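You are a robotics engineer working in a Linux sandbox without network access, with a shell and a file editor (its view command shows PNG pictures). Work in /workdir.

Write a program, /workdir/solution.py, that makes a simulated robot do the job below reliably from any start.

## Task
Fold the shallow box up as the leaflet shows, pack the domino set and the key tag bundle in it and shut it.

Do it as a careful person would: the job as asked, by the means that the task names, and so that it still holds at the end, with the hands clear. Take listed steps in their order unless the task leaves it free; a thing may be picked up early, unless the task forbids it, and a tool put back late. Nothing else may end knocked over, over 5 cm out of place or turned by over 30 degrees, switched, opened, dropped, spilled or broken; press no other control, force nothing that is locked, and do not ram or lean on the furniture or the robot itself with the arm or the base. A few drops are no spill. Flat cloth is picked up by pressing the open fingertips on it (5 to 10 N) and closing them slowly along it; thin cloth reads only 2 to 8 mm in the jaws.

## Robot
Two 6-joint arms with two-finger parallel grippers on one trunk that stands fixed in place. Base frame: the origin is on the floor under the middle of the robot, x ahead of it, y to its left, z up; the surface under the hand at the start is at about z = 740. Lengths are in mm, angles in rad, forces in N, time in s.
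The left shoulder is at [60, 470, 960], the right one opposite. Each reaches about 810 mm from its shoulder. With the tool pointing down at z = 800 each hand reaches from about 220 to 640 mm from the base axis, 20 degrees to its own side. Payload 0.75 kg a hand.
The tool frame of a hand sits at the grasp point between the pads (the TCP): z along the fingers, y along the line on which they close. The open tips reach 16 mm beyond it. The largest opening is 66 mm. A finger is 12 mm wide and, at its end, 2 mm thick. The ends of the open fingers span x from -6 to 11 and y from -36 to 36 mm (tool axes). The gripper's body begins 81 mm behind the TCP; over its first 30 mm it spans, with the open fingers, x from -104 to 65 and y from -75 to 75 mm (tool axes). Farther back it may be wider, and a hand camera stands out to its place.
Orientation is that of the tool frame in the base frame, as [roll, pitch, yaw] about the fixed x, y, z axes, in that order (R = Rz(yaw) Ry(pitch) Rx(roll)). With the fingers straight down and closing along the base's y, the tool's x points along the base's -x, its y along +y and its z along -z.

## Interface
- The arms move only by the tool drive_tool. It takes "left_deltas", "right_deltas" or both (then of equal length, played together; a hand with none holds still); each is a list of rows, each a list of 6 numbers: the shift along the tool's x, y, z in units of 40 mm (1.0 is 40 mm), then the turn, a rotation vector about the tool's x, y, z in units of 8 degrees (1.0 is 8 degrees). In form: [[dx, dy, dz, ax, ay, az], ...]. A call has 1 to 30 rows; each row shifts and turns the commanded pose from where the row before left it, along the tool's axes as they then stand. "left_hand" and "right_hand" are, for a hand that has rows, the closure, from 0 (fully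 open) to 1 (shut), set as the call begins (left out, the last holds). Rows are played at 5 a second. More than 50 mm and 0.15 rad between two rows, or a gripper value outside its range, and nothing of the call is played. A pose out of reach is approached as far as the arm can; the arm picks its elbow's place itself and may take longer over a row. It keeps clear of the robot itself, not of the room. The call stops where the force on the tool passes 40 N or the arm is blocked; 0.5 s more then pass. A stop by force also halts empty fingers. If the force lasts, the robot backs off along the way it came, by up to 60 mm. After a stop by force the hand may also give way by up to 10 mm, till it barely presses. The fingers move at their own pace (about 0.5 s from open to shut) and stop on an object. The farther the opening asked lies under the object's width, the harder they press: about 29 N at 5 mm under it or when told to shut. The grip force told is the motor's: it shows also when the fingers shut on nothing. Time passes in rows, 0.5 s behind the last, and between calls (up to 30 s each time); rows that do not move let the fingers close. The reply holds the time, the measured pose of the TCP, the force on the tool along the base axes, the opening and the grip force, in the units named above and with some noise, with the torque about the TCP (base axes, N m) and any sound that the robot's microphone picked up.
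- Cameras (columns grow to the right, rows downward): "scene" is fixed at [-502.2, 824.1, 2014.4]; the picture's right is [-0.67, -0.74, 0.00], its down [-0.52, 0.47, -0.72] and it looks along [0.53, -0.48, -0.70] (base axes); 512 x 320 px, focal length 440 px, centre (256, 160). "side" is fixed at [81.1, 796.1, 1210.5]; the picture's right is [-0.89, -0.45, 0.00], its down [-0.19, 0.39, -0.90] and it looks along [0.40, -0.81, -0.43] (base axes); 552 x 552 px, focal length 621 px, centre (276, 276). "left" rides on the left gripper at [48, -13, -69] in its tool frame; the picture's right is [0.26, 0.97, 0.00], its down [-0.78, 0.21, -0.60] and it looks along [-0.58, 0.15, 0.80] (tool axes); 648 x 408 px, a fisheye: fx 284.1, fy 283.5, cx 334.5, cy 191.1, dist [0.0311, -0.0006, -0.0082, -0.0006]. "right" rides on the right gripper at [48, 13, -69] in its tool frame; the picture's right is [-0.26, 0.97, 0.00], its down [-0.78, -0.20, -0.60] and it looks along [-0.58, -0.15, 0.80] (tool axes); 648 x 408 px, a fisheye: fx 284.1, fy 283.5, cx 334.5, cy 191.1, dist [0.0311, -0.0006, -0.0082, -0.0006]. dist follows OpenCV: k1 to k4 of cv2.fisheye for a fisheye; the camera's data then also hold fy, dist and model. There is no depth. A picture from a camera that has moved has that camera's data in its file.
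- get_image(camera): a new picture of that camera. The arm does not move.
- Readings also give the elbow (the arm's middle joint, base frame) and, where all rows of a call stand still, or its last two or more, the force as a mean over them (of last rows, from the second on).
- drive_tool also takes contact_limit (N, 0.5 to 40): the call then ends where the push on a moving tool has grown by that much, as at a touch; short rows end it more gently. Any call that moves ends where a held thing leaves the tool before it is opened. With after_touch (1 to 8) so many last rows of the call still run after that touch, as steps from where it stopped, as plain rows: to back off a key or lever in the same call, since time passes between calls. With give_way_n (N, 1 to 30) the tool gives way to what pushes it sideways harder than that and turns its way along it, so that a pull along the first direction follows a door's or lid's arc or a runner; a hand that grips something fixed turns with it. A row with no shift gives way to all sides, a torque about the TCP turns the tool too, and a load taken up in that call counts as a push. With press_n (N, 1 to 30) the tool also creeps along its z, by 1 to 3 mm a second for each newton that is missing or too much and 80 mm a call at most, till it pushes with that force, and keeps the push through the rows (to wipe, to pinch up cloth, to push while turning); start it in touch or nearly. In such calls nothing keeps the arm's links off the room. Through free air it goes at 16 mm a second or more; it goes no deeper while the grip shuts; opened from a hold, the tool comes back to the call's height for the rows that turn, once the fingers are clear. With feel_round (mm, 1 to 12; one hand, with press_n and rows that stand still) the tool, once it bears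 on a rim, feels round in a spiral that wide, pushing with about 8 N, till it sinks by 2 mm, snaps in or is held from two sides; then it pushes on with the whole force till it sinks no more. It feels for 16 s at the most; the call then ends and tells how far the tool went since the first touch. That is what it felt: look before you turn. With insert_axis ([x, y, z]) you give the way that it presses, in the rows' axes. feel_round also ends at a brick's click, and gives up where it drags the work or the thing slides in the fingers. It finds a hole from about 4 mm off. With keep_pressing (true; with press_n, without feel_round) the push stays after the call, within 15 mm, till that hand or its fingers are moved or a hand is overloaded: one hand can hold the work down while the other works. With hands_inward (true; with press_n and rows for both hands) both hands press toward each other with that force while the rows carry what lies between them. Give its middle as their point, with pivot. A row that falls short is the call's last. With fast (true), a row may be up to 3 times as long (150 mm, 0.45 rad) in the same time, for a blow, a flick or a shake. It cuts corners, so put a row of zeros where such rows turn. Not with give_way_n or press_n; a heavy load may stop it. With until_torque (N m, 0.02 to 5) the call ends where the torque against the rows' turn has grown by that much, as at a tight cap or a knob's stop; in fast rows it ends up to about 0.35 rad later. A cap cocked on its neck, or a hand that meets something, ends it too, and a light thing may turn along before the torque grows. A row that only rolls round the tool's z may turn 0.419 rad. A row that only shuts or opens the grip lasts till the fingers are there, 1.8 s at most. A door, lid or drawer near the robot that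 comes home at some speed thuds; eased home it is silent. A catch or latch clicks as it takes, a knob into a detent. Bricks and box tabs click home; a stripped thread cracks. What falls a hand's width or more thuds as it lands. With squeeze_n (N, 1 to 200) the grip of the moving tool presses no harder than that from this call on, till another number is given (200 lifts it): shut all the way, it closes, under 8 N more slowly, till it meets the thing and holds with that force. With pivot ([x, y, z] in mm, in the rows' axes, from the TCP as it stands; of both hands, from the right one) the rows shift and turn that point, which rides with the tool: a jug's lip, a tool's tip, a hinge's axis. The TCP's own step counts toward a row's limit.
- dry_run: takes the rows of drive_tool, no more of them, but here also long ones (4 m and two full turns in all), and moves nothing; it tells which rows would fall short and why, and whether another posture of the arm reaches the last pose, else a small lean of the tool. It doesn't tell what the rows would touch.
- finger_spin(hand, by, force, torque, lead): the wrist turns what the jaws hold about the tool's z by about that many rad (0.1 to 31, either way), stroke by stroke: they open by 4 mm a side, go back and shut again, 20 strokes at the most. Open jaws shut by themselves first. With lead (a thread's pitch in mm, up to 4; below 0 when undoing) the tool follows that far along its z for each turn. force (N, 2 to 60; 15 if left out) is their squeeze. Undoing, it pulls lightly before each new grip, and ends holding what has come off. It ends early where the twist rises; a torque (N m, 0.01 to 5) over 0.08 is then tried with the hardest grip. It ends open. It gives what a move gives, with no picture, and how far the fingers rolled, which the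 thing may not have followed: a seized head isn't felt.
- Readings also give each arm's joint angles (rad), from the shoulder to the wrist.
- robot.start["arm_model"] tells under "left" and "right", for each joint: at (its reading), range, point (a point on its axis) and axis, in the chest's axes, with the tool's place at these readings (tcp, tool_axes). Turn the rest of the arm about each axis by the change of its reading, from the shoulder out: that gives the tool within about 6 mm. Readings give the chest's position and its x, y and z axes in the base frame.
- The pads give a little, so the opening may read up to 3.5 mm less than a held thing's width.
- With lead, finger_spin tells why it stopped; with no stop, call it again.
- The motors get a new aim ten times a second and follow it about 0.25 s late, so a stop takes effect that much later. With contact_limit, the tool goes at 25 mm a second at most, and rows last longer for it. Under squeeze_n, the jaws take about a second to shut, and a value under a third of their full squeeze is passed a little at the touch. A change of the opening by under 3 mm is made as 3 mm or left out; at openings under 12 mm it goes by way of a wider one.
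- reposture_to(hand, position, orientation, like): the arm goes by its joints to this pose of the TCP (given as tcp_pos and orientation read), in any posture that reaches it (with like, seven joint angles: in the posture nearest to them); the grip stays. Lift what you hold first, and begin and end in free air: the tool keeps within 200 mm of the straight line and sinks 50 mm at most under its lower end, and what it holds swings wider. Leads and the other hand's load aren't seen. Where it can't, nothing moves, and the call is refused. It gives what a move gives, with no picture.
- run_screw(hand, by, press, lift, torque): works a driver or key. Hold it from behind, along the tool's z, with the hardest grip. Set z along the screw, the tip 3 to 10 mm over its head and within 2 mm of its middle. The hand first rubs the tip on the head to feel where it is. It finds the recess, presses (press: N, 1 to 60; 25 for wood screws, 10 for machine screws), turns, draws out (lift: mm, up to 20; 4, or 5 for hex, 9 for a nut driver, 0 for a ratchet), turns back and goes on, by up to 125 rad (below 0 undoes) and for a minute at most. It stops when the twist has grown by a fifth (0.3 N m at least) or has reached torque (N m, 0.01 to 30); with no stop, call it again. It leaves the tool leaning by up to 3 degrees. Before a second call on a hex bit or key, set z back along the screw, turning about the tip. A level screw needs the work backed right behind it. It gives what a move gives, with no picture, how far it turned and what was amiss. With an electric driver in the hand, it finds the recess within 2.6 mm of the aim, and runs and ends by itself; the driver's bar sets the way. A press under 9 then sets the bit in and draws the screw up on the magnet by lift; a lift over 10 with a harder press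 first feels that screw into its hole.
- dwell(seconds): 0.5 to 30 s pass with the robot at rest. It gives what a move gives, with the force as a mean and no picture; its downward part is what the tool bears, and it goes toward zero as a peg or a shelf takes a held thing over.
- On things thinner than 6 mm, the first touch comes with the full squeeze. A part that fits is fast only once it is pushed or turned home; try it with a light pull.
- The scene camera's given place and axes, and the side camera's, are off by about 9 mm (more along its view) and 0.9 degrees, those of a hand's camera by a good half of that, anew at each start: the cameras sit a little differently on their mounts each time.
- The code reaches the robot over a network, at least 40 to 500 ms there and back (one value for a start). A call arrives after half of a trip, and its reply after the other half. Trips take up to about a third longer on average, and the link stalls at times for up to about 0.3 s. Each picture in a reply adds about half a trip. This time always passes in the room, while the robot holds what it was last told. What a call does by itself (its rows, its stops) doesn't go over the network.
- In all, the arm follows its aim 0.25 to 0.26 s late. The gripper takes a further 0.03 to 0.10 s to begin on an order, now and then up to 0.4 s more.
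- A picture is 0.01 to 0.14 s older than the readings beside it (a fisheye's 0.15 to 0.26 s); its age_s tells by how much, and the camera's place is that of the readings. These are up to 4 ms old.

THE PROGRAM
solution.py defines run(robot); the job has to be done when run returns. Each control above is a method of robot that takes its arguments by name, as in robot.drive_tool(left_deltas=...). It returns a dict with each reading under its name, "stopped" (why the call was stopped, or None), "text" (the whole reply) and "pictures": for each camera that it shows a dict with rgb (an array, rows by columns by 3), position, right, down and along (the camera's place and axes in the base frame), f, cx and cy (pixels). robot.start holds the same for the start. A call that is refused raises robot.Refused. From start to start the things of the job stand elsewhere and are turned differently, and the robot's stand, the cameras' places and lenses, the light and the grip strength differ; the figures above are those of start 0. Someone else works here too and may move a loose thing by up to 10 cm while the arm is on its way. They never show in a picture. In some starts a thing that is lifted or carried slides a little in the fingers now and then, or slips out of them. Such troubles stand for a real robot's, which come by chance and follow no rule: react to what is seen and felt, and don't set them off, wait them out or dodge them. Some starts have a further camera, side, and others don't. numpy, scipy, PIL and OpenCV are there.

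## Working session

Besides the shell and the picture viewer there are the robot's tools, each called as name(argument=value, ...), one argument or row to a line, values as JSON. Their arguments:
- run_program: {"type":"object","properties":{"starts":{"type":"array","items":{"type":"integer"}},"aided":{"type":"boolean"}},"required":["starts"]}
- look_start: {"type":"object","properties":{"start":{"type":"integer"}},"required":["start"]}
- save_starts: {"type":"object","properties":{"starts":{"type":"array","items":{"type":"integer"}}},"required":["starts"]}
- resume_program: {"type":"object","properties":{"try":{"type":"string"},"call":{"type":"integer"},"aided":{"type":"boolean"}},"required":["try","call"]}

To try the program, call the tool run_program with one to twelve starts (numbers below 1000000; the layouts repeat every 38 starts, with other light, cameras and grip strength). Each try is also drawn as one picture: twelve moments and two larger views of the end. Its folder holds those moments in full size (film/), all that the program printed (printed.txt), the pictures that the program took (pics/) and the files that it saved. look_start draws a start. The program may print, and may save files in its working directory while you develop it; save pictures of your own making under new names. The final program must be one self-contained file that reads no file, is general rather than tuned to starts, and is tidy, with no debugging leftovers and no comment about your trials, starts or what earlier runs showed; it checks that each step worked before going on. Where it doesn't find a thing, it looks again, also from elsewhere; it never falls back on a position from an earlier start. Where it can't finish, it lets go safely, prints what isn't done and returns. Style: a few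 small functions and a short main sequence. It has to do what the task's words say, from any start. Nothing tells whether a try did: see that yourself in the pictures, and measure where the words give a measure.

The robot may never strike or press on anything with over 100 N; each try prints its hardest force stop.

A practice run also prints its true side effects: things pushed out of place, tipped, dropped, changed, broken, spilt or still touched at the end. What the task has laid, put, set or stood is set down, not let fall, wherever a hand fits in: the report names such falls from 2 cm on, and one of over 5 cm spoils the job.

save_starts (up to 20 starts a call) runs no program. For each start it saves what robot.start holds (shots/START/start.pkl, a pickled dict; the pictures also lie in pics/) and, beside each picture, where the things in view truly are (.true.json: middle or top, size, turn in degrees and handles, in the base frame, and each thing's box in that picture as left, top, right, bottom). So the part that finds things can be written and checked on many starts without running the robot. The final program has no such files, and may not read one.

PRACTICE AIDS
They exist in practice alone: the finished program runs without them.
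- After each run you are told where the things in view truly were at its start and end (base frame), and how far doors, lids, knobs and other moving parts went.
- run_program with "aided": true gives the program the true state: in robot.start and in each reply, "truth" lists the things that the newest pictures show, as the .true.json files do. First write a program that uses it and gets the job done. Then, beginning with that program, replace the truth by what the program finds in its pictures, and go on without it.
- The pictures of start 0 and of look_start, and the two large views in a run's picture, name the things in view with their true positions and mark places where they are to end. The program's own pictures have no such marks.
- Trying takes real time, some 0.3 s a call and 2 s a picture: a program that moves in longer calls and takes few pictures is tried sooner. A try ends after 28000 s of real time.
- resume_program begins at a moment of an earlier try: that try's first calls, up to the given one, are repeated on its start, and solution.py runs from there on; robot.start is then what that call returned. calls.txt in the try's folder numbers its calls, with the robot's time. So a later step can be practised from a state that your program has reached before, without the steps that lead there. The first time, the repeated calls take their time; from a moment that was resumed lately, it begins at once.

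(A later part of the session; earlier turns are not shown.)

run_program(
  starts=[31,32,35,36,37,1000,1001,1002,1007,1014],
)

```text
start 31: the program ran to its end; ended at 1339 s after 908 calls; force stops 0; side effects: none; picture: runs/102_start31/film.png
truly, at the start (base frame, mm): shallow box middle [502.0, 1.0, 741.0], turned 10.0 degrees; domino set middle [403.0, -375.0, 753.0], turned -81.0 degrees; shallow box inside top [502.0, 3.0, 743.0], turned 10.0 degrees; key tag bundle middle [520.0, 390.0, 752.0], turned 79.0 degrees; shallow box left front ear middle [422.0, -123.0, 741.0], turned to -0.0 degrees (shut 90.0, open 0.0); shallow box left side middle [402.0, -17.0, 741.0], turned to -0.0 degrees (shut 90.0, open 0.0); shallow box left lid wing middle [374.0, 193.0, 741.0], turned to 0.0 degrees (shut 90.0, open 0.0); shallow box left back ear middle [383.0, 87.0, 741.0], turned to 0.0 degrees (shut 90.0, open 0.0); shallow box front wall middle [521.0, -104.0, 741.0], turned to -0.0 degrees (shut 90.0, open 0.0); shallow box wall top middle [527.0, -132.0, 741.0], turned to -0.0 degrees (shut 90.0, open 0.0); shallow box lid middle [464.0, 206.0, 741.0], turned to 0.0 degrees (shut 90.0, open 0.0); shallow box inner wall middle [532.0, -159.0, 741.0], turned to 0.0 degrees (shut 90.0, open 0.0); shallow box back wall middle [483.0, 106.0, 741.0], turned to -0.0 degrees (shut 90.0, open 0.0); shallow box lid flap middle [447.0, 301.0, 741.0], turned to 0.0 degrees (shut 90.0, open 0.0); shallow box right lid wing middle [554.0, 226.0, 741.0], turned to 0.0 degrees (shut 90.0, open 0.0); shallow box right front ear middle [621.0, -86.0, 741.0], turned to -0.0 degrees (shut 90.0, open 0.0)
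truly, at the end (base frame, mm): shallow box middle [407.0, -17.0, 741.0], turned 1.0 degrees; domino set middle [409.0, -42.0, 756.0], turned 0.0 degrees; shallow box inside top [407.0, -16.0, 743.0], turned 1.0 degrees; key tag bundle middle [409.0, 16.0, 755.0], turned 1.0 degrees; shallow box wall top middle [408.0, -96.0, 792.0], turned to 87.0 degrees (shut 90.0, open 0.0); shallow box left front ear middle [361.0, -96.0, 767.0], turned to 89.6 degrees (shut 90.0, open 0.0); shallow box front wall middle [408.0, -99.0, 767.0], turned to 89.4 degrees (shut 90.0, open 0.0); shallow box inner wall middle [408.0, -92.0, 767.0], turned to 92.2 degrees (shut 90.0, open 0.0); shallow box lid flap middle [408.0, -88.0, 765.0], turned to 85.8 degrees (shut 90.0, open 0.0); shallow box right front ear middle [456.0, -95.0, 767.0], turned to 89.6 degrees (shut 90.0, open 0.0); shallow box left back ear middle [358.0, 60.0, 767.0], turned to 91.2 degrees (shut 90.0, open 0.0); shallow box back wall middle [406.0, 65.0, 767.0], turned to 88.1 degrees (shut 90.0, open 0.0); shallow box right back ear middle [455.0, 61.0, 767.0], turned to 91.4 degrees (shut 90.0, open 0.0); shallow box left side middle [331.0, -18.0, 767.0], turned to 89.9 degrees (shut 90.0, open 0.0)
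truly, parts that move: shallow box left front ear turns from 90 (shut) to 0 (open) degrees: -0 at the start, -78.1 to 144.6 on the way, 89.6 at the end; shallow box left side turns from 90 (shut) to 0 (open) degrees: -0 at the start, -1.1 to 160.7 on the way, 89.9 at the end; shallow box left lid wing turns from 90 (shut) to 0 (open) degrees: 0 at the start, 0 to 163 on the way, 96.8 at the end; shallow box left back ear turns from 90 (shut) to 0 (open) degrees: 0 at the start, -78.1 to 172 on the way, 91.2 at the end; shallow box front wall turns from 90 (shut) to 0 (open) degrees: -0 at the start, -0.1 to 90.7 on the way, 89.4 at the end; shallow box wall top turns from 90 (shut) to 0 (open) degrees: -0 at the start, -0 to 97.3 on the way, 87 at the end; shallow box lid turns from 90 (shut) to 0 (open) degrees: 0 at the start, -0.3 to 94 on the way, 94 at the end; shallow box inner wall turns from 90 (shut) to 0 (open) degrees: 0 at the start, -0.5 to 108.8 on the way, 92.2 at the end
loosen: the flap slipped off the finger
The box is folded, packed and shut.

start 32: the program ran to its end; ended at 1226 s after 924 calls; force stops 0; side effects: none; picture: runs/102_start32/film.png
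truly, at the start (base frame, mm): shallow box middle [488.0, -137.0, 741.0], turned 27.0 degrees; domino set middle [416.0, -389.0, 753.0], turned -158.0 degrees; shallow box inside top [487.0, -135.0, 743.0], turned 27.0 degrees; key tag bundle middle [479.0, 264.0, 752.0], turned -5.0 degrees; shallow box lid flap middle [350.0, 135.0, 741.0], turned to 0.0 degrees (shut 90.0, open 0.0); shallow box lid middle [394.0, 49.0, 741.0], turned to 0.0 degrees (shut 90.0, open 0.0); shallow box right lid wing middle [473.0, 93.0, 741.0], turned to 0.0 degrees (shut 90.0, open 0.0); shallow box left lid wing middle [311.0, 11.0, 741.0], turned to 0.0 degrees (shut 90.0, open 0.0); shallow box back wall middle [440.0, -41.0, 741.0], turned to -0.0 degrees (shut 90.0, open 0.0); shallow box right back ear middle [530.0, 4.0, 741.0], turned to 0.0 degrees (shut 90.0, open 0.0); shallow box left back ear middle [349.0, -88.0, 741.0], turned to 0.0 degrees (shut 90.0, open 0.0); shallow box left front ear middle [446.0, -278.0, 741.0], turned to -0.0 degrees (shut 90.0, open 0.0); shallow box inner wall middle [562.0, -282.0, 741.0], turned to 0.0 degrees (shut 90.0, open 0.0); shallow box wall top middle [549.0, -257.0, 741.0], turned to -0.0 degrees (shut 90.0, open 0.0); shallow box front wall middle [536.0, -232.0, 741.0], turned to -0.0 degrees (shut 90.0, open 0.0); shallow box right side middle [579.0, -91.0, 741.0], turned to -0.0 degrees (shut 90.0, open 0.0)
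truly, at the end (base frame, mm): shallow box middle [408.0, -18.0, 741.0], turned -4.0 degrees; domino set middle [409.0, -41.0, 756.0], turned 177.0 degrees; shallow box inside top [408.0, -16.0, 743.0], turned -4.0 degrees; key tag bundle middle [410.0, 17.0, 755.0], turned -4.0 degrees; shallow box wall top middle [403.0, -96.0, 792.0], turned to 87.3 degrees (shut 90.0, open 0.0); shallow box left front ear middle [356.0, -93.0, 767.0], turned to 89.6 degrees (shut 90.0, open 0.0); shallow box front wall middle [402.0, -100.0, 767.0], turned to 89.4 degrees (shut 90.0, open 0.0); shallow box inner wall middle [403.0, -93.0, 767.0], turned to 91.9 degrees (shut 90.0, open 0.0); shallow box lid flap middle [403.0, -88.0, 767.0], turned to 86.3 degrees (shut 90.0, open 0.0); shallow box right front ear middle [450.0, -100.0, 767.0], turned to 89.6 degrees (shut 90.0, open 0.0); shallow box left back ear middle [365.0, 63.0, 767.0], turned to 91.3 degrees (shut 90.0, open 0.0); shallow box back wall middle [414.0, 64.0, 767.0], turned to 88.1 degrees (shut 90.0, open 0.0); shallow box right back ear middle [462.0, 56.0, 767.0], turned to 91.5 degrees (shut 90.0, open 0.0)
truly, parts that move: shallow box lid flap turns from 90 (shut) to 0 (open) degrees: 0 at the start, 0 to 114.1 on the way, 86.3 at the end; shallow box lid turns from 90 (shut) to 0 (open) degrees: 0 at the start, -0.4 to 93.5 on the way, 93.5 at the end; shallow box right lid wing turns from 90 (shut) to 0 (open) degrees: 0 at the start, 0 to 162.5 on the way, 96.8 at the end; shallow box left lid wing turns from 90 (shut) to 0 (open) degrees: 0 at the start, 0 to 165 on the way, 98 at the end; shallow box back wall turns from 90 (shut) to 0 (open) degrees: -0 at the start, -0.1 to 90.9 on the way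, 88.1 at the end; shallow box right back ear turns from 90 (shut) to 0 (open) degrees: 0 at the start, -78.7 to 172 on the way, 91.5 at the end; shallow box left back ear turns from 90 (shut) to 0 (open) degrees: 0 at the start, -77.7 to 172 on the way, 91.3 at the end; shallow box left front ear turns from 90 (shut) to 0 (open) degrees: -0 at the start, -77.7 to 146.7 on the way, 89.6 at the end
loosen: the flap slipped off the finger
The box is folded, packed and shut.

start 35: the program ran to its end; ended at 1236 s after 862 calls; force stops 0; side effects: none; picture: runs/102_start35/film.png
truly, at the start (base frame, mm): shallow box middle [420.0, -141.0, 741.0], turned 30.0 degrees; domino set middle [504.0, -409.0, 753.0], turned -144.0 degrees; shallow box inside top [420.0, -140.0, 743.0], turned 30.0 degrees; key tag bundle middle [379.0, 308.0, 752.0], turned 120.0 degrees; shallow box inner wall middle [502.0, -282.0, 741.0], turned to 0.0 degrees (shut 90.0, open 0.0); shallow box left front ear middle [387.0, -285.0, 741.0], turned to -0.0 degrees (shut 90.0, open 0.0); shallow box wall top middle [488.0, -258.0, 741.0], turned to -0.0 degrees (shut 90.0, open 0.0); shallow box lid middle [316.0, 39.0, 741.0], turned to -0.0 degrees (shut 90.0, open 0.0); shallow box right lid wing middle [393.0, 88.0, 741.0], turned to 0.0 degrees (shut 90.0, open 0.0); shallow box front wall middle [474.0, -233.0, 741.0], turned to -0.0 degrees (shut 90.0, open 0.0); shallow box back wall middle [367.0, -49.0, 741.0], turned to -0.0 degrees (shut 90.0, open 0.0); shallow box right back ear middle [455.0, 2.0, 741.0], turned to 0.0 degrees (shut 90.0, open 0.0); shallow box left lid wing middle [235.0, -4.0, 741.0], turned to 0.0 degrees (shut 90.0,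 open 0.0); shallow box lid flap middle [267.0, 123.0, 741.0], turned to 0.0 degrees (shut 90.0, open 0.0); shallow box left back ear middle [279.0, -100.0, 741.0], turned to 0.0 degrees (shut 90.0, open 0.0); shallow box left side middle [332.0, -192.0, 741.0], turned to -0.0 degrees (shut 90.0, open 0.0)
truly, at the end (base frame, mm): shallow box middle [416.0, -17.0, 741.0], turned 0.0 degrees; domino set middle [415.0, -39.0, 756.0], turned -180.0 degrees; shallow box inside top [416.0, -15.0, 743.0], turned 0.0 degrees; key tag bundle middle [417.0, 17.0, 755.0], turned 180.0 degrees; shallow box wall top middle [415.0, -95.0, 792.0], turned to 87.6 degrees (shut 90.0, open 0.0); shallow box left front ear middle [368.0, -95.0, 767.0], turned to 89.6 degrees (shut 90.0, open 0.0); shallow box front wall middle [415.0, -98.0, 767.0], turned to 89.4 degrees (shut 90.0, open 0.0); shallow box inner wall middle [415.0, -91.0, 767.0], turned to 91.6 degrees (shut 90.0, open 0.0); shallow box lid flap middle [415.0, -87.0, 769.0], turned to 86.8 degrees (shut 90.0, open 0.0); shallow box right front ear middle [462.0, -95.0, 767.0], turned to 89.6 degrees (shut 90.0, open 0.0); shallow box left back ear middle [368.0, 61.0, 767.0], turned to 91.3 degrees (shut 90.0, open 0.0); shallow box back wall middle [416.0, 66.0, 767.0], turned to 87.7 degrees (shut 90.0, open 0.0); shallow box right back ear middle [465.0, 61.0, 767.0], turned to 91.2 degrees (shut 90.0, open 0.0); shallow box left side middle [339.0, -16.0, 767.0], turned to 89.9 degrees (shut 90.0, open 0.0)
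truly, parts that move: shallow box inner wall turns from 90 (shut) to 0 (open) degrees: 0 at the start, -0.2 to 109.2 on the way, 91.6 at the end; shallow box left front ear turns from 90 (shut) to 0 (open) degrees: -0 at the start, -76.3 to 149.4 on the way, 89.6 at the end; shallow box wall top turns from 90 (shut) to 0 (open) degrees: -0 at the start, -0 to 97.7 on the way, 87.6 at the end; shallow box lid turns from 90 (shut) to 0 (open) degrees: -0 at the start, -0.2 to 92.9 on the way, 92.9 at the end; shallow box right lid wing turns from 90 (shut) to 0 (open) degrees: 0 at the start, 0 to 160.6 on the way, 95.8 at the end; shallow box front wall turns from 90 (shut) to 0 (open) degrees: -0 at the start, -0.1 to 90.6 on the way, 89.4 at the end; shallow box back wall turns from 90 (shut) to 0 (open) degrees: -0 at the start, -0.4 to 90.9 on the way, 87.7 at the end; shallow box right back ear turns from 90 (shut) to 0 (open) degrees: 0 at the start, -78.2 to 172 on the way, 91.2 at the end
The box is folded, packed and shut.

start 36: the program ran to its end; ended at 1319 s after 914 calls; force stops 0; side effects: none; picture: runs/102_start36/film.png
truly, at the start (base frame, mm): shallow box middle [439.0, 48.0, 741.0], turned -11.0 degrees; domino set middle [512.0, -321.0, 753.0], turned 176.0 degrees; shallow box inside top [439.0, 50.0, 743.0], turned -11.0 degrees; key tag bundle middle [430.0, 431.0, 752.0], turned -64.0 degrees; shallow box left front ear middle [319.0, -39.0, 741.0], turned to -0.0 degrees (shut 90.0, open 0.0); shallow box inner wall middle [409.0, -112.0, 741.0], turned to 0.0 degrees (shut 90.0, open 0.0); shallow box wall top middle [414.0, -85.0, 741.0], turned to -0.0 degrees (shut 90.0, open 0.0); shallow box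 front wall middle [419.0, -57.0, 741.0], turned to -0.0 degrees (shut 90.0, open 0.0); shallow box left side middle [339.0, 67.0, 741.0], turned to -0.0 degrees (shut 90.0, open 0.0); shallow box right front ear middle [519.0, -76.0, 741.0], turned to -0.0 degrees (shut 90.0, open 0.0); shallow box left back ear middle [358.0, 171.0, 741.0], turned to 0.0 degrees (shut 90.0, open 0.0); shallow box right side middle [539.0, 29.0, 741.0], turned to -0.0 degrees (shut 90.0, open 0.0); shallow box left lid wing middle [388.0, 273.0, 741.0], turned to 0.0 degrees (shut 90.0, open 0.0); shallow box back wall middle [458.0, 153.0, 741.0], turned to -0.0 degrees (shut 90.0, open 0.0); shallow box lid middle [477.0, 253.0, 741.0], turned to 0.0 degrees (shut 90.0, open 0.0); shallow box right back ear middle [558.0, 134.0, 741.0], turned to 0.0 degrees (shut 90.0, open 0.0)
truly, at the end (base frame, mm): shallow box middle [402.0, -22.0, 741.0], turned -1.0 degrees; domino set middle [400.0, -47.0, 756.0], turned 179.0 degrees; shallow box inside top [402.0, -20.0, 743.0], turned -1.0 degrees; key tag bundle middle [401.0, 11.0, 755.0], turned -1.0 degrees; shallow box wall top middle [401.0, -100.0, 792.0], turned to 88.4 degrees (shut 90.0, open 0.0); shallow box left front ear middle [354.0, -100.0, 767.0], turned to 89.6 degrees (shut 90.0, open 0.0); shallow box front wall middle [401.0, -104.0, 767.0], turned to 89.4 degrees (shut 90.0, open 0.0); shallow box inner wall middle [401.0, -96.0, 767.0], turned to 90.8 degrees (shut 90.0, open 0.0); shallow box lid flap middle [401.0, -92.0, 766.0], turned to 85.7 degrees (shut 90.0, open 0.0); shallow box right front ear middle [449.0, -101.0, 767.0], turned to 89.6 degrees (shut 90.0, open 0.0); shallow box left back ear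 middle [354.0, 56.0, 767.0], turned to 91.3 degrees (shut 90.0, open 0.0); shallow box back wall middle [403.0, 61.0, 767.0], turned to 87.7 degrees (shut 90.0, open 0.0); shallow box right back ear middle [451.0, 56.0, 767.0], turned to 90.9 degrees (shut 90.0, open 0.0); shallow box left side middle [325.0, -21.0, 767.0], turned to 89.9 degrees (shut 90.0, open 0.0); shallow box left lid wing middle [332.0, -17.0, 770.0], turned to 95.9 degrees (shut 90.0, open 0.0); shallow box lid middle [402.0, -15.0, 789.0], turned to 94.0 degrees (shut 90.0, open 0.0)
truly, parts that move: shallow box left front ear turns from 90 (shut) to 0 (open) degrees: -0 at the start, -76.6 to 148.3 on the way, 89.6 at the end; shallow box inner wall turns from 90 (shut) to 0 (open) degrees: 0 at the start, -0.4 to 109.9 on the way, 90.8 at the end; shallow box wall top turns from 90 (shut) to 0 (open) degrees: -0 at the start, -0 to 97.6 on the way, 88.4 at the end; shallow box front wall turns from 90 (shut) to 0 (open) degrees: -0 at the start, -0.1 to 90.5 on the way, 89.4 at the end; shallow box left side turns from 90 (shut) to 0 (open) degrees: -0 at the start, -0.2 to 160.2 on the way, 89.9 at the end; shallow box right front ear turns from 90 (shut) to 0 (open) degrees: -0 at the start, -78.7 to 147.4 on the way, 89.6 at the end; shallow box left back ear turns from 90 (shut) to 0 (open) degrees: 0 at the start, -76.5 to 172 on the way, 91.3 at the end; shallow box right side turns from 90 (shut) to 0 (open) degrees: -0 at the start, -0 to 160.9 on the way, 89.6 at the end
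The box is folded, packed and shut.

start 37: the program ran to its end; ended at 1398 s after 1009 calls; force stops 0; side effects: none; picture: runs/102_start37/film.png
truly, at the start (base frame, mm): shallow box middle [476.0, -74.0, 741.0], turned 16.0 degrees; domino set middle [609.0, -389.0, 753.0], turned -34.0 degrees; shallow box inside top [476.0, -72.0, 743.0], turned 16.0 degrees; key tag bundle middle [493.0, 322.0, 752.0], turned 127.0 degrees; shallow box left lid wing middle [329.0, 103.0, 741.0], turned to 0.0 degrees (shut 90.0, open 0.0); shallow box left back ear middle [349.0, 0.0, 741.0], turned to 0.0 degrees (shut 90.0, open 0.0); shallow box lid middle [417.0, 126.0, 741.0], turned to 0.0 degrees (shut 90.0, open 0.0); shallow box back wall middle [446.0, 29.0, 741.0], turned to -0.0 degrees (shut 90.0, open 0.0); shallow box left side middle [379.0, -102.0, 741.0], turned to -0.0 degrees (shut 90.0, open 0.0); shallow box left front ear middle [409.0, -205.0, 741.0], turned to -0.0 degrees (shut 90.0, open 0.0); shallow box lid flap middle [390.0, 219.0, 741.0], turned to 0.0 degrees (shut 90.0, open 0.0); shallow box right lid wing middle [504.0, 155.0, 741.0], turned to 0.0 degrees (shut 90.0, open 0.0); shallow box right back ear middle [544.0, 57.0, 741.0], turned to 0.0 degrees (shut 90.0, open 0.0); shallow box front wall middle [506.0, -176.0, 741.0], turned to -0.0 degrees (shut 90.0, open 0.0); shallow box wall top middle [514.0, -203.0, 741.0], turned to -0.0 degrees (shut 90.0, open 0.0); shallow box inner wall middle [522.0, -230.0, 741.0], turned to 0.0 degrees (shut 90.0, open 0.0)
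truly, at the end (base frame, mm): shallow box middle [409.0, -21.0, 741.0], turned -1.0 degrees; domino set middle [409.0, -46.0, 756.0], turned -1.0 degrees; shallow box inside top [409.0, -19.0, 743.0], turned -1.0 degrees; key tag bundle middle [410.0, 12.0, 755.0], turned 179.0 degrees; shallow box wall top middle [407.0, -99.0, 792.0], turned to 87.8 degrees (shut 90.0, open 0.0); shallow box left front ear middle [360.0, -98.0, 767.0], turned to 89.6 degrees (shut 90.0, open 0.0); shallow box front wall middle [407.0, -103.0, 767.0], turned to 89.4 degrees (shut 90.0, open 0.0); shallow box inner wall middle [407.0, -95.0, 767.0], turned to 91.4 degrees (shut 90.0, open 0.0); shallow box lid flap middle [407.0, -91.0, 770.0], turned to 86.9 degrees (shut 90.0, open 0.0); shallow box right front ear middle [454.0, -100.0, 767.0], turned to 89.6 degrees (shut 90.0, open 0.0); shallow box left back ear middle [362.0, 58.0, 767.0], turned to 91.2 degrees (shut 90.0, open 0.0); shallow box back wall middle [411.0, 62.0, 767.0], turned to 87.7 degrees (shut 90.0, open 0.0); shallow box right back ear middle [459.0, 56.0, 767.0], turned to 91.0 degrees (shut 90.0, open 0.0); shallow box left side middle [332.0, -19.0, 767.0], turned to 89.8 degrees (shut 90.0, open 0.0); shallow box left lid wing middle [340.0, -15.0, 772.0], turned to 98.6 degrees (shut 90.0, open 0.0); shallow box lid middle [409.0, -14.0, 791.0], turned to 92.9 degrees (shut 90.0, open 0.0)
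truly, parts that move: shallow box left lid wing turns from 90 (shut) to 0 (open) degrees: 0 at the start, 0 to 165.7 on the way, 98.6 at the end; shallow box left back ear turns from 90 (shut) to 0 (open) degrees: 0 at the start, -77.5 to 172 on the way, 91.2 at the end; shallow box lid turns from 90 (shut) to 0 (open) degrees: 0 at the start, -0.3 to 92.9 on the way, 92.9 at the end; shallow box back wall turns from 90 (shut) to 0 (open) degrees: -0 at the start, -0.1 to 90.9 on the way, 87.7 at the end; shallow box left side turns from 90 (shut) to 0 (open) degrees: -0 at the start, -0.1 to 160.5 on the way, 89.8 at the end; shallow box left front ear turns from 90 (shut) to 0 (open) degrees: -0 at the start, -77.6 to 148.9 on the way, 89.6 at the end; shallow box lid flap turns from 90 (shut) to 0 (open) degrees: 0 at the start, 0 to 113.1 on the way, 86.9 at the end; shallow box right lid wing turns from 90 (shut) to 0 (open) degrees: 0 at the start, 0 to 160.2 on the way, 95.6 at the end
loosen: the flap slipped off the finger
loosen: the flap slipped off the finger
The box is folded, packed and shut.

start 1000: the program ran to its end; ended at 1948 s after 1229 calls; force stops 0; side effects: none; picture: runs/102_start1000/film.png
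truly, at the start (base frame, mm): shallow box middle [455.0, 91.0, 741.0], turned 139.0 degrees; domino set middle [597.0, -294.0, 753.0], turned -140.0 degrees; shallow box inside top [454.0, 90.0, 743.0], turned 139.0 degrees; key tag bundle middle [428.0, 387.0, 752.0], turned -150.0 degrees; shallow box right side middle [378.0, 157.0, 741.0], turned to 0.0 degrees (shut 90.0, open 0.0); shallow box right front ear middle [448.0, 239.0, 741.0], turned to -0.0 degrees (shut 90.0, open 0.0); shallow box right back ear middle [309.0, 76.0, 741.0], turned to 0.0 degrees (shut 90.0, open 0.0); shallow box front wall middle [524.0, 172.0, 741.0], turned to -0.0 degrees (shut 90.0, open 0.0); shallow box wall top middle [543.0, 194.0, 741.0], turned to -0.0 degrees (shut 90.0, open 0.0); shallow box inner wall middle [561.0, 215.0, 741.0], turned to 0.0 degrees (shut 90.0, open 0.0); shallow box back wall middle [385.0, 10.0, 741.0], turned to -0.0 degrees (shut 90.0, open 0.0); shallow box right lid wing middle [248.0, -10.0, 741.0], turned to 0.0 degrees (shut 90.0, open 0.0); shallow box left side middle [532.0, 25.0, 741.0], turned to -0.0 degrees (shut 90.0, open 0.0); shallow box left front ear middle [602.0, 107.0, 741.0], turned to -0.0 degrees (shut 90.0, open 0.0); shallow box lid middle [319.0, -67.0, 741.0], turned to -0.0 degrees (shut 90.0, open 0.0); shallow box left back ear middle [463.0, -56.0, 741.0], turned to 0.0 degrees (shut 90.0, open 0.0)
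truly, at the end (base frame, mm): shallow box middle [394.0, 17.0, 741.0], turned -178.0 degrees; domino set middle [393.0, -17.0, 756.0], turned -178.0 degrees; shallow box inside top [394.0, 15.0, 743.0], turned -178.0 degrees; key tag bundle middle [395.0, 40.0, 755.0], turned -178.0 degrees; shallow box lid flap middle [405.0, -276.0, 760.0], turned to 65.3 degrees (shut 90.0, open 0.0); shallow box right lid wing middle [332.0, -197.0, 761.0], turned to 98.0 degrees (shut 90.0, open 0.0); shallow box lid middle [402.0, -191.0, 742.0], turned to -0.0 degrees (shut 90.0, open 0.0); shallow box left lid wing middle [472.0, -192.0, 761.0], turned to 94.7 degrees (shut 90.0, open 0.0); shallow box wall top middle [391.0, 95.0, 792.0], turned to 88.7 degrees (shut 90.0, open 0.0); shallow box right front ear middle [344.0, 93.0, 767.0], turned to 89.6 degrees (shut 90.0, open 0.0); shallow box front wall middle [391.0, 98.0, 767.0], turned to 89.4 degrees (shut 90.0, open 0.0); shallow box inner wall middle [391.0, 91.0, 767.0], turned to 90.5 degrees (shut 90.0, open 0.0); shallow box left front ear middle [438.0, 97.0, 767.0], turned to 89.6 degrees (shut 90.0, open 0.0); shallow box back wall middle [398.0, -90.0, 742.0], turned to 0.0 degrees (shut 90.0, open 0.0); shallow box right back ear middle [347.0, -57.0, 767.0], turned to 103.0 degrees (shut 90.0, open 0.0); shallow box left back ear middle [446.0, -53.0, 767.0], turned to 102.9 degrees (shut 90.0, open 0.0)
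truly, parts that move: shallow box right side turns from 90 (shut) to 0 (open) degrees: 0 at the start, 0 to 160.9 on the way, 89.7 at the end; shallow box right front ear turns from 90 (shut) to 0 (open) degrees: -0 at the start, -78.6 to 148 on the way, 89.6 at the end; shallow box right back ear turns from 90 (shut) to 0 (open) degrees: 0 at the start, -78.5 to 172 on the way, 103 at the end; shallow box front wall turns from 90 (shut) to 0 (open) degrees: -0 at the start, -0.1 to 90.6 on the way, 89.4 at the end; shallow box wall top turns from 90 (shut) to 0 (open) degrees: -0 at the start, -0 to 97.4 on the way, 88.7 at the end; shallow box inner wall turns from 90 (shut) to 0 (open) degrees: 0 at the start, 0 to 109.5 on the way, 90.5 at the end; shallow box back wall turns from 90 (shut) to 0 (open) degrees: -0 at the start, -0.1 to 0.1 on the way, 0 at the end; shallow box right lid wing turns from 90 (shut) to 0 (open) degrees: 0 at the start, 0 to 163.9 on the way, 98 at the end
pack: the domino set is not between the fingers
pack: the left hand cannot reach [431.  -3. 852.]
pack: the left hand cannot reach [426.   7. 892.]
pack: the left hand cannot reach [430.  14. 890.]
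pack: the left hand cannot reach [432.  -3. 852.]
pack: the left hand cannot reach [426.   7. 892.]
pack: the left hand cannot reach [432.  -3. 852.]
pack: the left hand cannot reach [426.   7. 892.]
pack: the left hand cannot reach [426.   7. 892.]
pack: the left hand cannot reach [431.  -3. 852.]
pack: the left hand cannot reach [426.   7. 892.]
pack: the left hand cannot reach [432.  -3. 852.]
pack: the left hand cannot reach [426.   7. 892.]
Stopped: the left hand cannot reach [426.   7. 892.]. Not done: pack the key tag bundle, shut the lid

start 1001: the program ran to its end; ended at 1267 s after 893 calls; force stops 0; side effects: none; picture: runs/102_start1001/film.png
truly, at the start (base frame, mm): shallow box middle [425.0, -68.0, 741.0], turned -10.0 degrees; domino set middle [697.0, -288.0, 753.0], turned -147.0 degrees; shallow box inside top [425.0, -66.0, 743.0], turned -10.0 degrees; key tag bundle middle [586.0, 337.0, 752.0], turned -77.0 degrees; shallow box left back ear middle [344.0, 55.0, 741.0], turned to 0.0 degrees (shut 90.0, open 0.0); shallow box left lid wing middle [373.0, 156.0, 741.0], turned to 0.0 degrees (shut 90.0, open 0.0); shallow box left side middle [325.0, -50.0, 741.0], turned to -0.0 degrees (shut 90.0, open 0.0); shallow box back wall middle [444.0, 37.0, 741.0], turned to -0.0 degrees (shut 90.0, open 0.0); shallow box lid middle [462.0, 137.0, 741.0], turned to 0.0 degrees (shut 90.0, open 0.0); shallow box lid flap middle [480.0, 232.0, 741.0], turned to 0.0 degrees (shut 90.0, open 0.0); shallow box left front ear middle [306.0, -156.0, 741.0], turned to -0.0 degrees (shut 90.0, open 0.0); shallow box right lid wing middle [553.0, 124.0, 741.0], turned to 0.0 degrees (shut 90.0, open 0.0); shallow box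 right back ear middle [544.0, 18.0, 741.0], turned to 0.0 degrees (shut 90.0, open 0.0)
truly, at the end (base frame, mm): shallow box middle [404.0, -26.0, 741.0], turned -2.0 degrees; domino set middle [406.0, -57.0, 756.0], turned 178.0 degrees; shallow box inside top [404.0, -25.0, 743.0], turned -2.0 degrees; key tag bundle middle [400.0, 8.0, 755.0], turned -3.0 degrees; shallow box wall top middle [401.0, -105.0, 792.0], turned to 87.6 degrees (shut 90.0, open 0.0); shallow box left front ear middle [353.0, -103.0, 767.0], turned to 89.6 degrees (shut 90.0, open 0.0); shallow box front wall middle [401.0, -108.0, 767.0], turned to 89.4 degrees (shut 90.0, open 0.0); shallow box inner wall middle [401.0, -101.0, 767.0], turned to 91.5 degrees (shut 90.0, open 0.0); shallow box lid flap middle [401.0, -97.0, 767.0], turned to 86.3 degrees (shut 90.0, open 0.0); shallow box right front ear middle [448.0, -107.0, 767.0], turned to 89.6 degrees (shut 90.0, open 0.0); shallow box left back ear middle [358.0, 53.0, 767.0], turned to 91.1 degrees (shut 90.0, open 0.0); shallow box back wall middle [407.0, 56.0, 767.0], turned to 88.0 degrees (shut 90.0, open 0.0); shallow box right back ear middle [455.0, 50.0, 767.0], turned to 90.8 degrees (shut 90.0, open 0.0); shallow box left side middle [327.0, -24.0, 767.0], turned to 89.5 degrees (shut 90.0, open 0.0); shallow box lid middle [404.0, -20.0, 789.0], turned to 93.5 degrees (shut 90.0, open 0.0)
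truly, parts that move: shallow box left back ear turns from 90 (shut) to 0 (open) degrees: 0 at the start, -77.5 to 172 on the way, 91.1 at the end; shallow box left lid wing turns from 90 (shut) to 0 (open) degrees: 0 at the start, 0 to 162.8 on the way, 96.8 at the end; shallow box left side turns from 90 (shut) to 0 (open) degrees: -0 at the start, -1.4 to 160.5 on the way, 89.5 at the end; shallow box back wall turns from 90 (shut) to 0 (open) degrees: -0 at the start, -0.2 to 90.9 on the way, 88 at the end; shallow box lid turns from 90 (shut) to 0 (open) degrees: 0 at the start, -0.2 to 93.5 on the way, 93.5 at the end; shallow box lid flap turns from 90 (shut) to 0 (open) degrees: 0 at the start, 0 to 112 on the way, 86.3 at the end; shallow box left front ear turns from 90 (shut) to 0 (open) degrees: -0 at the start, -77.5 to 147 on the way, 89.6 at the end; shallow box right lid wing turns from 90 (shut) to 0 (open) degrees: 0 at the start, 0 to 157.8 on the way, 94.2 at the end
pack: the fingers do not pass the key tag bundle
The box is folded, packed and shut.

start 1002: the program ran to its end; ended at 1302 s after 865 calls; force stops 0; side effects: none; picture: runs/102_start1002/film.png
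truly, at the start (base frame, mm): shallow box middle [438.0, -26.0, 741.0], turned -21.0 degrees; domino set middle [394.0, -369.0, 753.0], turned -66.0 degrees; shallow box inside top [439.0, -24.0, 743.0], turned -21.0 degrees; key tag bundle middle [452.0, 333.0, 752.0], turned -66.0 degrees; shallow box left front ear middle [305.0, -89.0, 741.0], turned to -0.0 degrees (shut 90.0, open 0.0); shallow box wall top middle [389.0, -152.0, 741.0], turned to -0.0 degrees (shut 90.0, open 0.0); shallow box inner wall middle [379.0, -178.0, 741.0], turned to 0.0 degrees (shut 90.0, open 0.0); shallow box front wall middle [399.0, -125.0, 741.0], turned to -0.0 degrees (shut 90.0, open 0.0); shallow box left side middle [344.0, 11.0, 741.0], turned to -0.0 degrees (shut 90.0, open 0.0); shallow box right front ear middle [494.0, -163.0, 741.0], turned to -0.0 degrees (shut 90.0, open 0.0); shallow box right side middle [533.0, -63.0, 741.0], turned to -0.0 degrees (shut 90.0, open 0.0); shallow box left back ear middle [383.0, 110.0, 741.0], turned to 0.0 degrees (shut 90.0, open 0.0); shallow box back wall middle [477.0, 74.0, 741.0], turned to -0.0 degrees (shut 90.0, open 0.0); shallow box left lid wing middle [431.0, 204.0, 741.0], turned to 0.0 degrees (shut 90.0, open 0.0); shallow box right back ear middle [572.0, 36.0, 741.0], turned to 0.0 degrees (shut 90.0, open 0.0); shallow box lid middle [515.0, 168.0, 741.0], turned to 0.0 degrees (shut 90.0, open 0.0)
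truly, at the end (base frame, mm): shallow box middle [416.0, -16.0, 741.0], turned -2.0 degrees; domino set middle [412.0, -41.0, 756.0], turned -1.0 degrees; shallow box inside top [416.0, -15.0, 743.0], turned -2.0 degrees; key tag bundle middle [417.0, 18.0, 755.0], turned -2.0 degrees; shallow box wall top middle [413.0, -95.0, 792.0], turned to 87.2 degrees (shut 90.0, open 0.0); shallow box left front ear middle [366.0, -93.0, 767.0], turned to 89.6 degrees (shut 90.0, open 0.0); shallow box front wall middle [413.0, -98.0, 767.0], turned to 89.4 degrees (shut 90.0, open 0.0); shallow box inner wall middle [413.0, -91.0, 767.0], turned to 92.0 degrees (shut 90.0, open 0.0); shallow box lid flap middle [414.0, -87.0, 765.0], turned to 85.4 degrees (shut 90.0, open 0.0); shallow box right front ear middle [461.0, -96.0, 767.0], turned to 89.6 degrees (shut 90.0, open 0.0); shallow box left back ear middle [370.0, 63.0, 767.0], turned to 91.2 degrees (shut 90.0, open 0.0); shallow box back wall middle [418.0, 66.0, 767.0], turned to 87.8 degrees (shut 90.0, open 0.0); shallow box right back ear middle [467.0, 60.0, 767.0], turned to 91.4 degrees (shut 90.0, open 0.0)
truly, parts that move: shallow box left front ear turns from 90 (shut) to 0 (open) degrees: -0 at the start, -77.2 to 147.2 on the way, 89.6 at the end; shallow box wall top turns from 90 (shut) to 0 (open) degrees: -0 at the start, -0 to 97.7 on the way, 87.2 at the end; shallow box inner wall turns from 90 (shut) to 0 (open) degrees: 0 at the start, -0.4 to 110.1 on the way, 92 at the end; shallow box front wall turns from 90 (shut) to 0 (open) degrees: -0 at the start, -0.1 to 90.6 on the way, 89.4 at the end; shallow box left side turns from 90 (shut) to 0 (open) degrees: -0 at the start, -0 to 160.4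 on the way, 89.7 at the end; shallow box right front ear turns from 90 (shut) to 0 (open) degrees: -0 at the start, -78.6 to 146.8 on the way, 89.6 at the end; shallow box right side turns from 90 (shut) to 0 (open) degrees: -0 at the start, -0 to 160.9 on the way, 89.7 at the end; shallow box left back ear turns from 90 (shut) to 0 (open) degrees: 0 at the start, -77.2 to 172 on the way, 91.2 at the end
pack: the key tag bundle is not between the fingers
The box is folded, packed and shut.

start 1007: the program ran to its end; ended at 1074 s after 786 calls; force stops 1, the hardest at 41 N; side effects: none; picture: runs/102_start1007/film.png
truly, at the start (base frame, mm): shallow box middle [397.0, -6.0, 741.0], turned 35.0 degrees; domino set middle [513.0, -436.0, 753.0], turned 157.0 degrees; shallow box inside top [396.0, -4.0, 743.0], turned 35.0 degrees; key tag bundle middle [389.0, 398.0, 752.0], turned 42.0 degrees; shallow box back wall middle [335.0, 81.0, 741.0], turned to -0.0 degrees (shut 90.0, open 0.0); shallow box lid middle [276.0, 164.0, 741.0], turned to -0.0 degrees (shut 90.0, open 0.0); shallow box right back ear middle [418.0, 140.0, 741.0], turned to 0.0 degrees (shut 90.0, open 0.0); shallow box left back ear middle [252.0, 22.0, 741.0], turned to 0.0 degrees (shut 90.0, open 0.0); shallow box right lid wing middle [349.0, 220.0, 741.0], turned to 0.0 degrees (shut 90.0, open 0.0); shallow box left lid wing middle [200.0, 114.0, 741.0], turned to 0.0 degrees (shut 90.0, open 0.0); shallow box right side middle [480.0, 53.0, 741.0], turned to -0.0 degrees (shut 90.0, open 0.0); shallow box left side middle [314.0, -65.0, 741.0], turned to -0.0 degrees (shut 90.0, open 0.0); shallow box left front ear middle [376.0, -152.0, 741.0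], turned to -0.0 degrees (shut 90.0, open 0.0); shallow box lid flap middle [220.0, 243.0, 741.0], turned to 0.0 degrees (shut 90.0, open 0.0); shallow box front wall middle [458.0, -93.0, 741.0], turned to -0.0 degrees (shut 90.0, open 0.0); shallow box wall top middle [475.0, -116.0, 741.0], turned to -0.0 degrees (shut 90.0, open 0.0)
truly, at the end (base frame, mm): shallow box middle [403.0, -74.0, 742.0], turned -2.0 degrees; domino set middle [513.0, -436.0, 753.0], turned 157.0 degrees; shallow box inside top [403.0, -73.0, 743.0], turned -2.0 degrees; key tag bundle middle [436.0, 433.0, 752.0], turned 0.0 degrees; shallow box inner wall middle [398.0, -236.0, 751.0], turned to 21.5 degrees (shut 90.0, open 0.0); shallow box lid flap middle [414.0, 230.0, 742.0], turned to 0.0 degrees (shut 90.0, open 0.0); shallow box wall top middle [399.0, -210.0, 742.0], turned to -0.0 degrees (shut 90.0, open 0.0); shallow box left front ear middle [299.0, -178.0, 749.0], turned to 0.0 degrees (shut 90.0, open 0.0); shallow box front wall middle [400.0, -181.0, 742.0], turned to 0.1 degrees (shut 90.0, open 0.0); shallow box left lid wing middle [319.0, 140.0, 742.0], turned to 0.1 degrees (shut 90.0, open 0.0); shallow box right front ear middle [500.0, -177.0, 764.0], turned to -45.2 degrees (shut 90.0, open 0.0); shallow box lid middle [410.0, 134.0, 741.0], turned to 0.0 degrees (shut 90.0, open 0.0); shallow box left side middle [303.0, -71.0, 749.0], turned to 17.4 degrees (shut 90.0, open 0.0); shallow box right lid wing middle [502.0, 134.0, 742.0], turned to 0.0 degrees (shut 90.0, open 0.0); shallow box right side middle [482.0, -77.0, 767.0], turned to 84.1 degrees (shut 90.0, open 0.0); shallow box left back ear middle [307.0, 35.0, 749.0], turned to 0.1 degrees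 (shut 90.0, open 0.0)
truly, parts that move: shallow box back wall turns from 90 (shut) to 0 (open) degrees: -0 at the start, -0 to 0.9 on the way, -0 at the end; shallow box lid turns from 90 (shut) to 0 (open) degrees: -0 at the start, -0.1 to -0 on the way, 0 at the end; shallow box right back ear turns from 90 (shut) to 0 (open) degrees: 0 at the start, -78.9 to 0 on the way, -45.3 at the end; shallow box left back ear turns from 90 (shut) to 0 (open) degrees: 0 at the start, 0 to 0.1 on the way, 0.1 at the end; shallow box right lid wing turns from 90 (shut) to 0 (open) degrees: 0 at the start, -0.2 to 0.1 on the way, 0 at the end; shallow box left lid wing turns from 90 (shut) to 0 (open) degrees: 0 at the start, 0 to 0.1 on the way, 0.1 at the end; shallow box right side turns from 90 (shut) to 0 (open) degrees: -0 at the start, -0 to 161.2 on the way, 84.1 at the end; shallow box left side turns from 90 (shut) to 0 (open) degrees: -0 at the start, -0 to 38.9 on the way, 17.4 at the end
loosen: stopped in row 26 (left hand): the force on the tool passed its limit at 41 N (the readings are from after the stop); the commanded pose is now the measured one
loosen: the flap slipped off the finger
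raise_flap: the flap does not stay up
raise_flap: the flap does not stay up
raise_flap: the flap does not stay up
raise_flap: the flap does not stay up
raise_flap: the flap does not stay up
raise_flap: the flap does not stay up
raise_flap: the flap does not stay up
raise_flap: the flap does not stay up
raise_flap: the flap does not stay up
raise_flap: the flap does not stay up
raise_flap: the flap does not stay up
raise_flap: the flap does not stay up
Stopped: the flap does not stay up. Not done: raise the sides, fold the front ears in, roll the front wall over, lock the front wall, break the creases of the lid, raise the wings and the flap, fold the back ears in, pack the domino set, pack the key tag bundle, shut the lid

start 1014: the program ran to its end; ended at 1720 s after 1080 calls; force stops 0; side effects: none; picture: runs/102_start1014/film.png
truly, at the start (base frame, mm): shallow box middle [453.0, -17.0, 741.0], turned -10.0 degrees; domino set middle [444.0, -399.0, 753.0], turned 100.0 degrees; shallow box inside top [453.0, -16.0, 743.0], turned -10.0 degrees; key tag bundle middle [577.0, 327.0, 752.0], turned -4.0 degrees; shallow box left front ear middle [334.0, -106.0, 741.0], turned to -0.0 degrees (shut 90.0, open 0.0); shallow box wall top middle [430.0, -151.0, 741.0], turned to -0.0 degrees (shut 90.0, open 0.0); shallow box front wall middle [435.0, -123.0, 741.0], turned to -0.0 degrees (shut 90.0, open 0.0); shallow box inner wall middle [425.0, -178.0, 741.0], turned to 0.0 degrees (shut 90.0, open 0.0); shallow box left side middle [352.0, 0.0, 741.0], turned to -0.0 degrees (shut 90.0, open 0.0); shallow box right front ear middle [535.0, -140.0, 741.0], turned to -0.0 degrees (shut 90.0, open 0.0); shallow box left back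 ear middle [370.0, 104.0, 741.0], turned to 0.0 degrees (shut 90.0, open 0.0); shallow box right side middle [553.0, -34.0, 741.0], turned to -0.0 degrees (shut 90.0, open 0.0); shallow box back wall middle [470.0, 88.0, 741.0], turned to -0.0 degrees (shut 90.0, open 0.0); shallow box right back ear middle [570.0, 70.0, 741.0], turned to 0.0 degrees (shut 90.0, open 0.0)
truly, at the end (base frame, mm): shallow box middle [412.0, -20.0, 741.0], turned 0.0 degrees; domino set middle [409.0, -46.0, 756.0], turned -180.0 degrees; shallow box inside top [412.0, -19.0, 743.0], turned 0.0 degrees; key tag bundle middle [409.0, 13.0, 755.0], turned 0.0 degrees; shallow box wall top middle [412.0, -99.0, 792.0], turned to 87.6 degrees (shut 90.0, open 0.0); shallow box left front ear middle [365.0, -99.0, 767.0], turned to 89.6 degrees (shut 90.0, open 0.0); shallow box front wall middle [412.0, -102.0, 767.0], turned to 89.4 degrees (shut 90.0, open 0.0); shallow box inner wall middle [412.0, -95.0, 767.0], turned to 91.5 degrees (shut 90.0, open 0.0); shallow box lid flap middle [412.0, -91.0, 765.0], turned to 85.4 degrees (shut 90.0, open 0.0); shallow box right front ear middle [460.0, -98.0, 766.0], turned to 89.6 degrees (shut 90.0, open 0.0); shallow box left back ear middle [363.0, 57.0, 767.0], turned to 91.7 degrees (shut 90.0, open 0.0); shallow box back wall middle [411.0, 62.0, 767.0], turned to 87.8 degrees (shut 90.0, open 0.0); shallow box right back ear middle [460.0, 57.0, 766.0], turned to 91.7 degrees (shut 90.0, open 0.0); shallow box left side middle [335.0, -21.0, 767.0], turned to 89.8 degrees (shut 90.0, open 0.0)
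truly, parts that move: shallow box left front ear turns from 90 (shut) to 0 (open) degrees: -0 at the start, -78 to 147.5 on the way, 89.6 at the end; shallow box wall top turns from 90 (shut) to 0 (open) degrees: -0 at the start, -0.3 to 97.5 on the way, 87.6 at the end; shallow box front wall turns from 90 (shut) to 0 (open) degrees: -0 at the start, -0.2 to 90.6 on the way, 89.4 at the end; shallow box inner wall turns from 90 (shut) to 0 (open) degrees: 0 at the start, -0.2 to 110.1 on the way, 91.5 at the end; shallow box left side turns from 90 (shut) to 0 (open) degrees: -0 at the start, -0 to 160.7 on the way, 89.8 at the end; shallow box right front ear turns from 90 (shut) to 0 (open) degrees: -0 at the start, -78.9 to 146.6 on the way, 89.6 at the end; shallow box left back ear turns from 90 (shut) to 0 (open) degrees: 0 at the start, -78 to 172 on the way, 91.7 at the end; shallow box right side turns from 90 (shut) to 0 (open) degrees: -0 at the start, -0 to 161.8 on the way, 90.1 at the end
loosen: the flap slipped off the finger
loosen: the flap slipped off the finger
loosen: the flap slipped off the finger
pack: the domino set has slipped out of the hand
pack: the domino set is not between the fingers
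pack: the key tag bundle has slipped out of the hand
The box is folded, packed and shut.
```

View /workdir/runs/102_start1007/film.png

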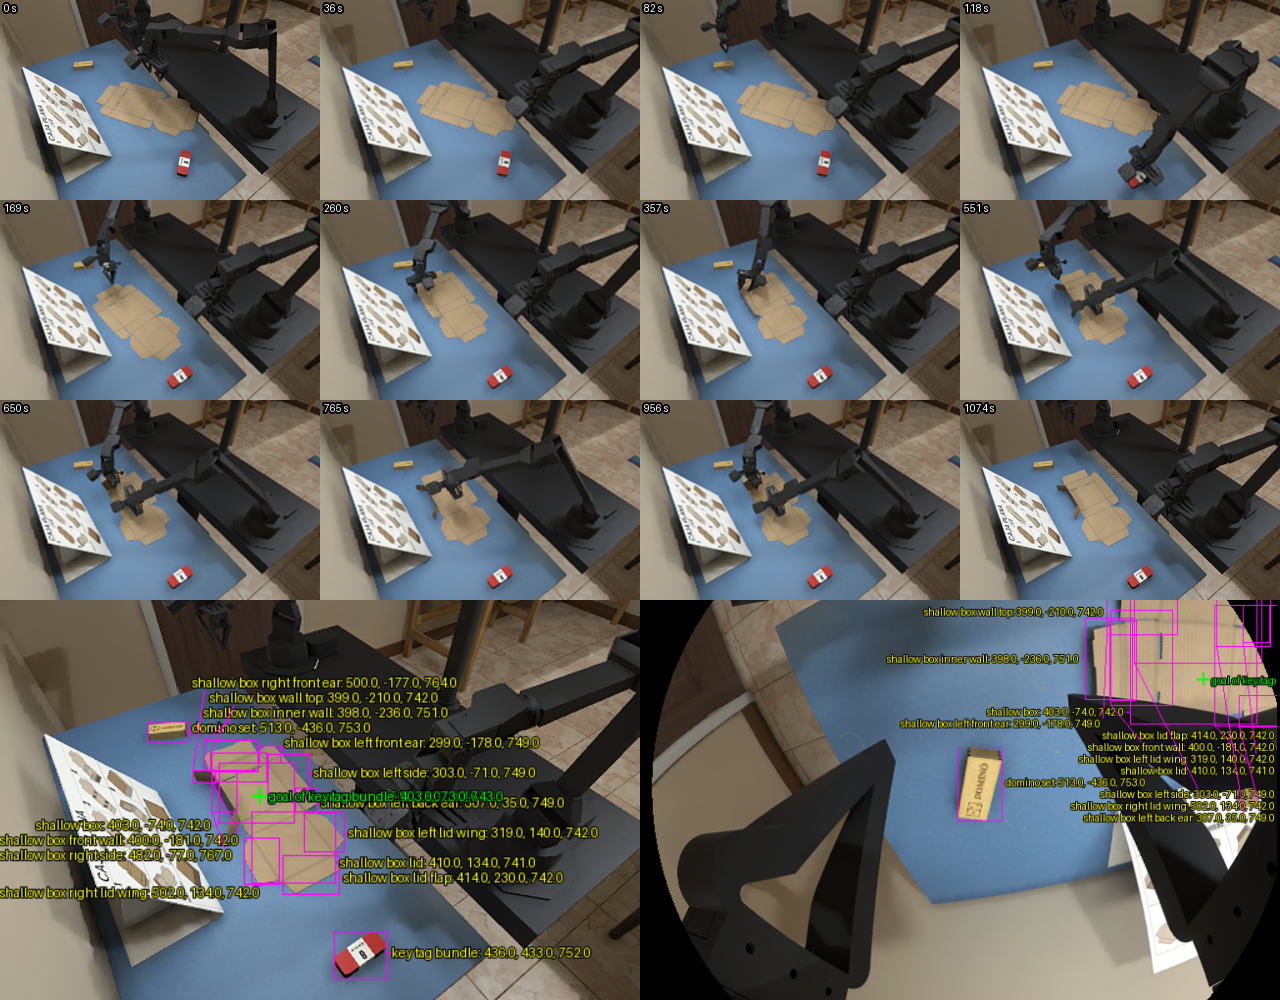

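```bash
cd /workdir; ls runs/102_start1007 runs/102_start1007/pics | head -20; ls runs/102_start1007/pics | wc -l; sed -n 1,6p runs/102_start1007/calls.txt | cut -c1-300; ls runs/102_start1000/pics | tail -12
```

```text
runs/102_start1007:
calls.txt
film
film.png
pics
printed.txt
solution.py

runs/102_start1007/pics:
000_left.json
000_left.png
000_right.json
000_right.png
000_scene.json
000_scene.png
000_side.json
000_side.png
008_right.json
008_right.png
013_right.json
128
1 1.2 s drive_tool
2 2.9 s reposture_to
3 4.0 s drive_tool
4 5.6 s reposture_to
5 7.7 s reposture_to
6 8.7 s dwell
971_left.json
971_left.png
977_left.json
977_left.png
981_left.json
981_left.png
986_left.json
986_left.png
994_right.json
994_right.png
999_left.json
999_left.png
```

```bash
cd /workdir; ls runs/102_start1000/pics/*.png | sed 's/.*\///' | sort -n | tail -42 | tr '\n' ' '; python - <<'E'
import glob,re,cv2,numpy as np
fs=sorted(glob.glob('runs/102_start1000/pics/*.png'),key=lambda f:int(f.split('/')[-1].split('_')[0]))
fs=[f for f in fs if int(f.split('/')[-1].split('_')[0])>=935][:12]
ims=[]
for f in fs:
    im=cv2.imread(f); cv2.putText(im,f.split('/')[-1],(10,25),0,0.8,(0,255,255),2); ims.append(cv2.resize(im,(486,306)))
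while len(ims)%3: ims.append(ims[0]*0)
cv2.imwrite('v/a.png',np.vstack([np.hstack(ims[i:i+3]) for i in range(0,len(ims),3)]))
E
```

```text
1083_left.png 1087_left.png 1095_right.png 1100_left.png 1105_left.png 1109_left.png 1117_right.png 1122_left.png 1126_left.png 1130_left.png 1134_left.png 1140_left.png 1144_left.png 1148_left.png 1156_right.png 1161_left.png 1166_left.png 1170_left.png 1174_left.png 1180_left.png 1184_left.png 1188_left.png 1196_right.png 1201_left.png 1210_right.png 1215_left.png 1219_left.png 1223_left.png 1227_left.png 1234_left.png 1238_left.png 1242_left.png 1250_right.png 1255_left.png 1264_right.png 1269_left.png 1273_left.png 1277_left.png 1281_left.png 1287_left.png 1291_left.png 1295_left.png 
```

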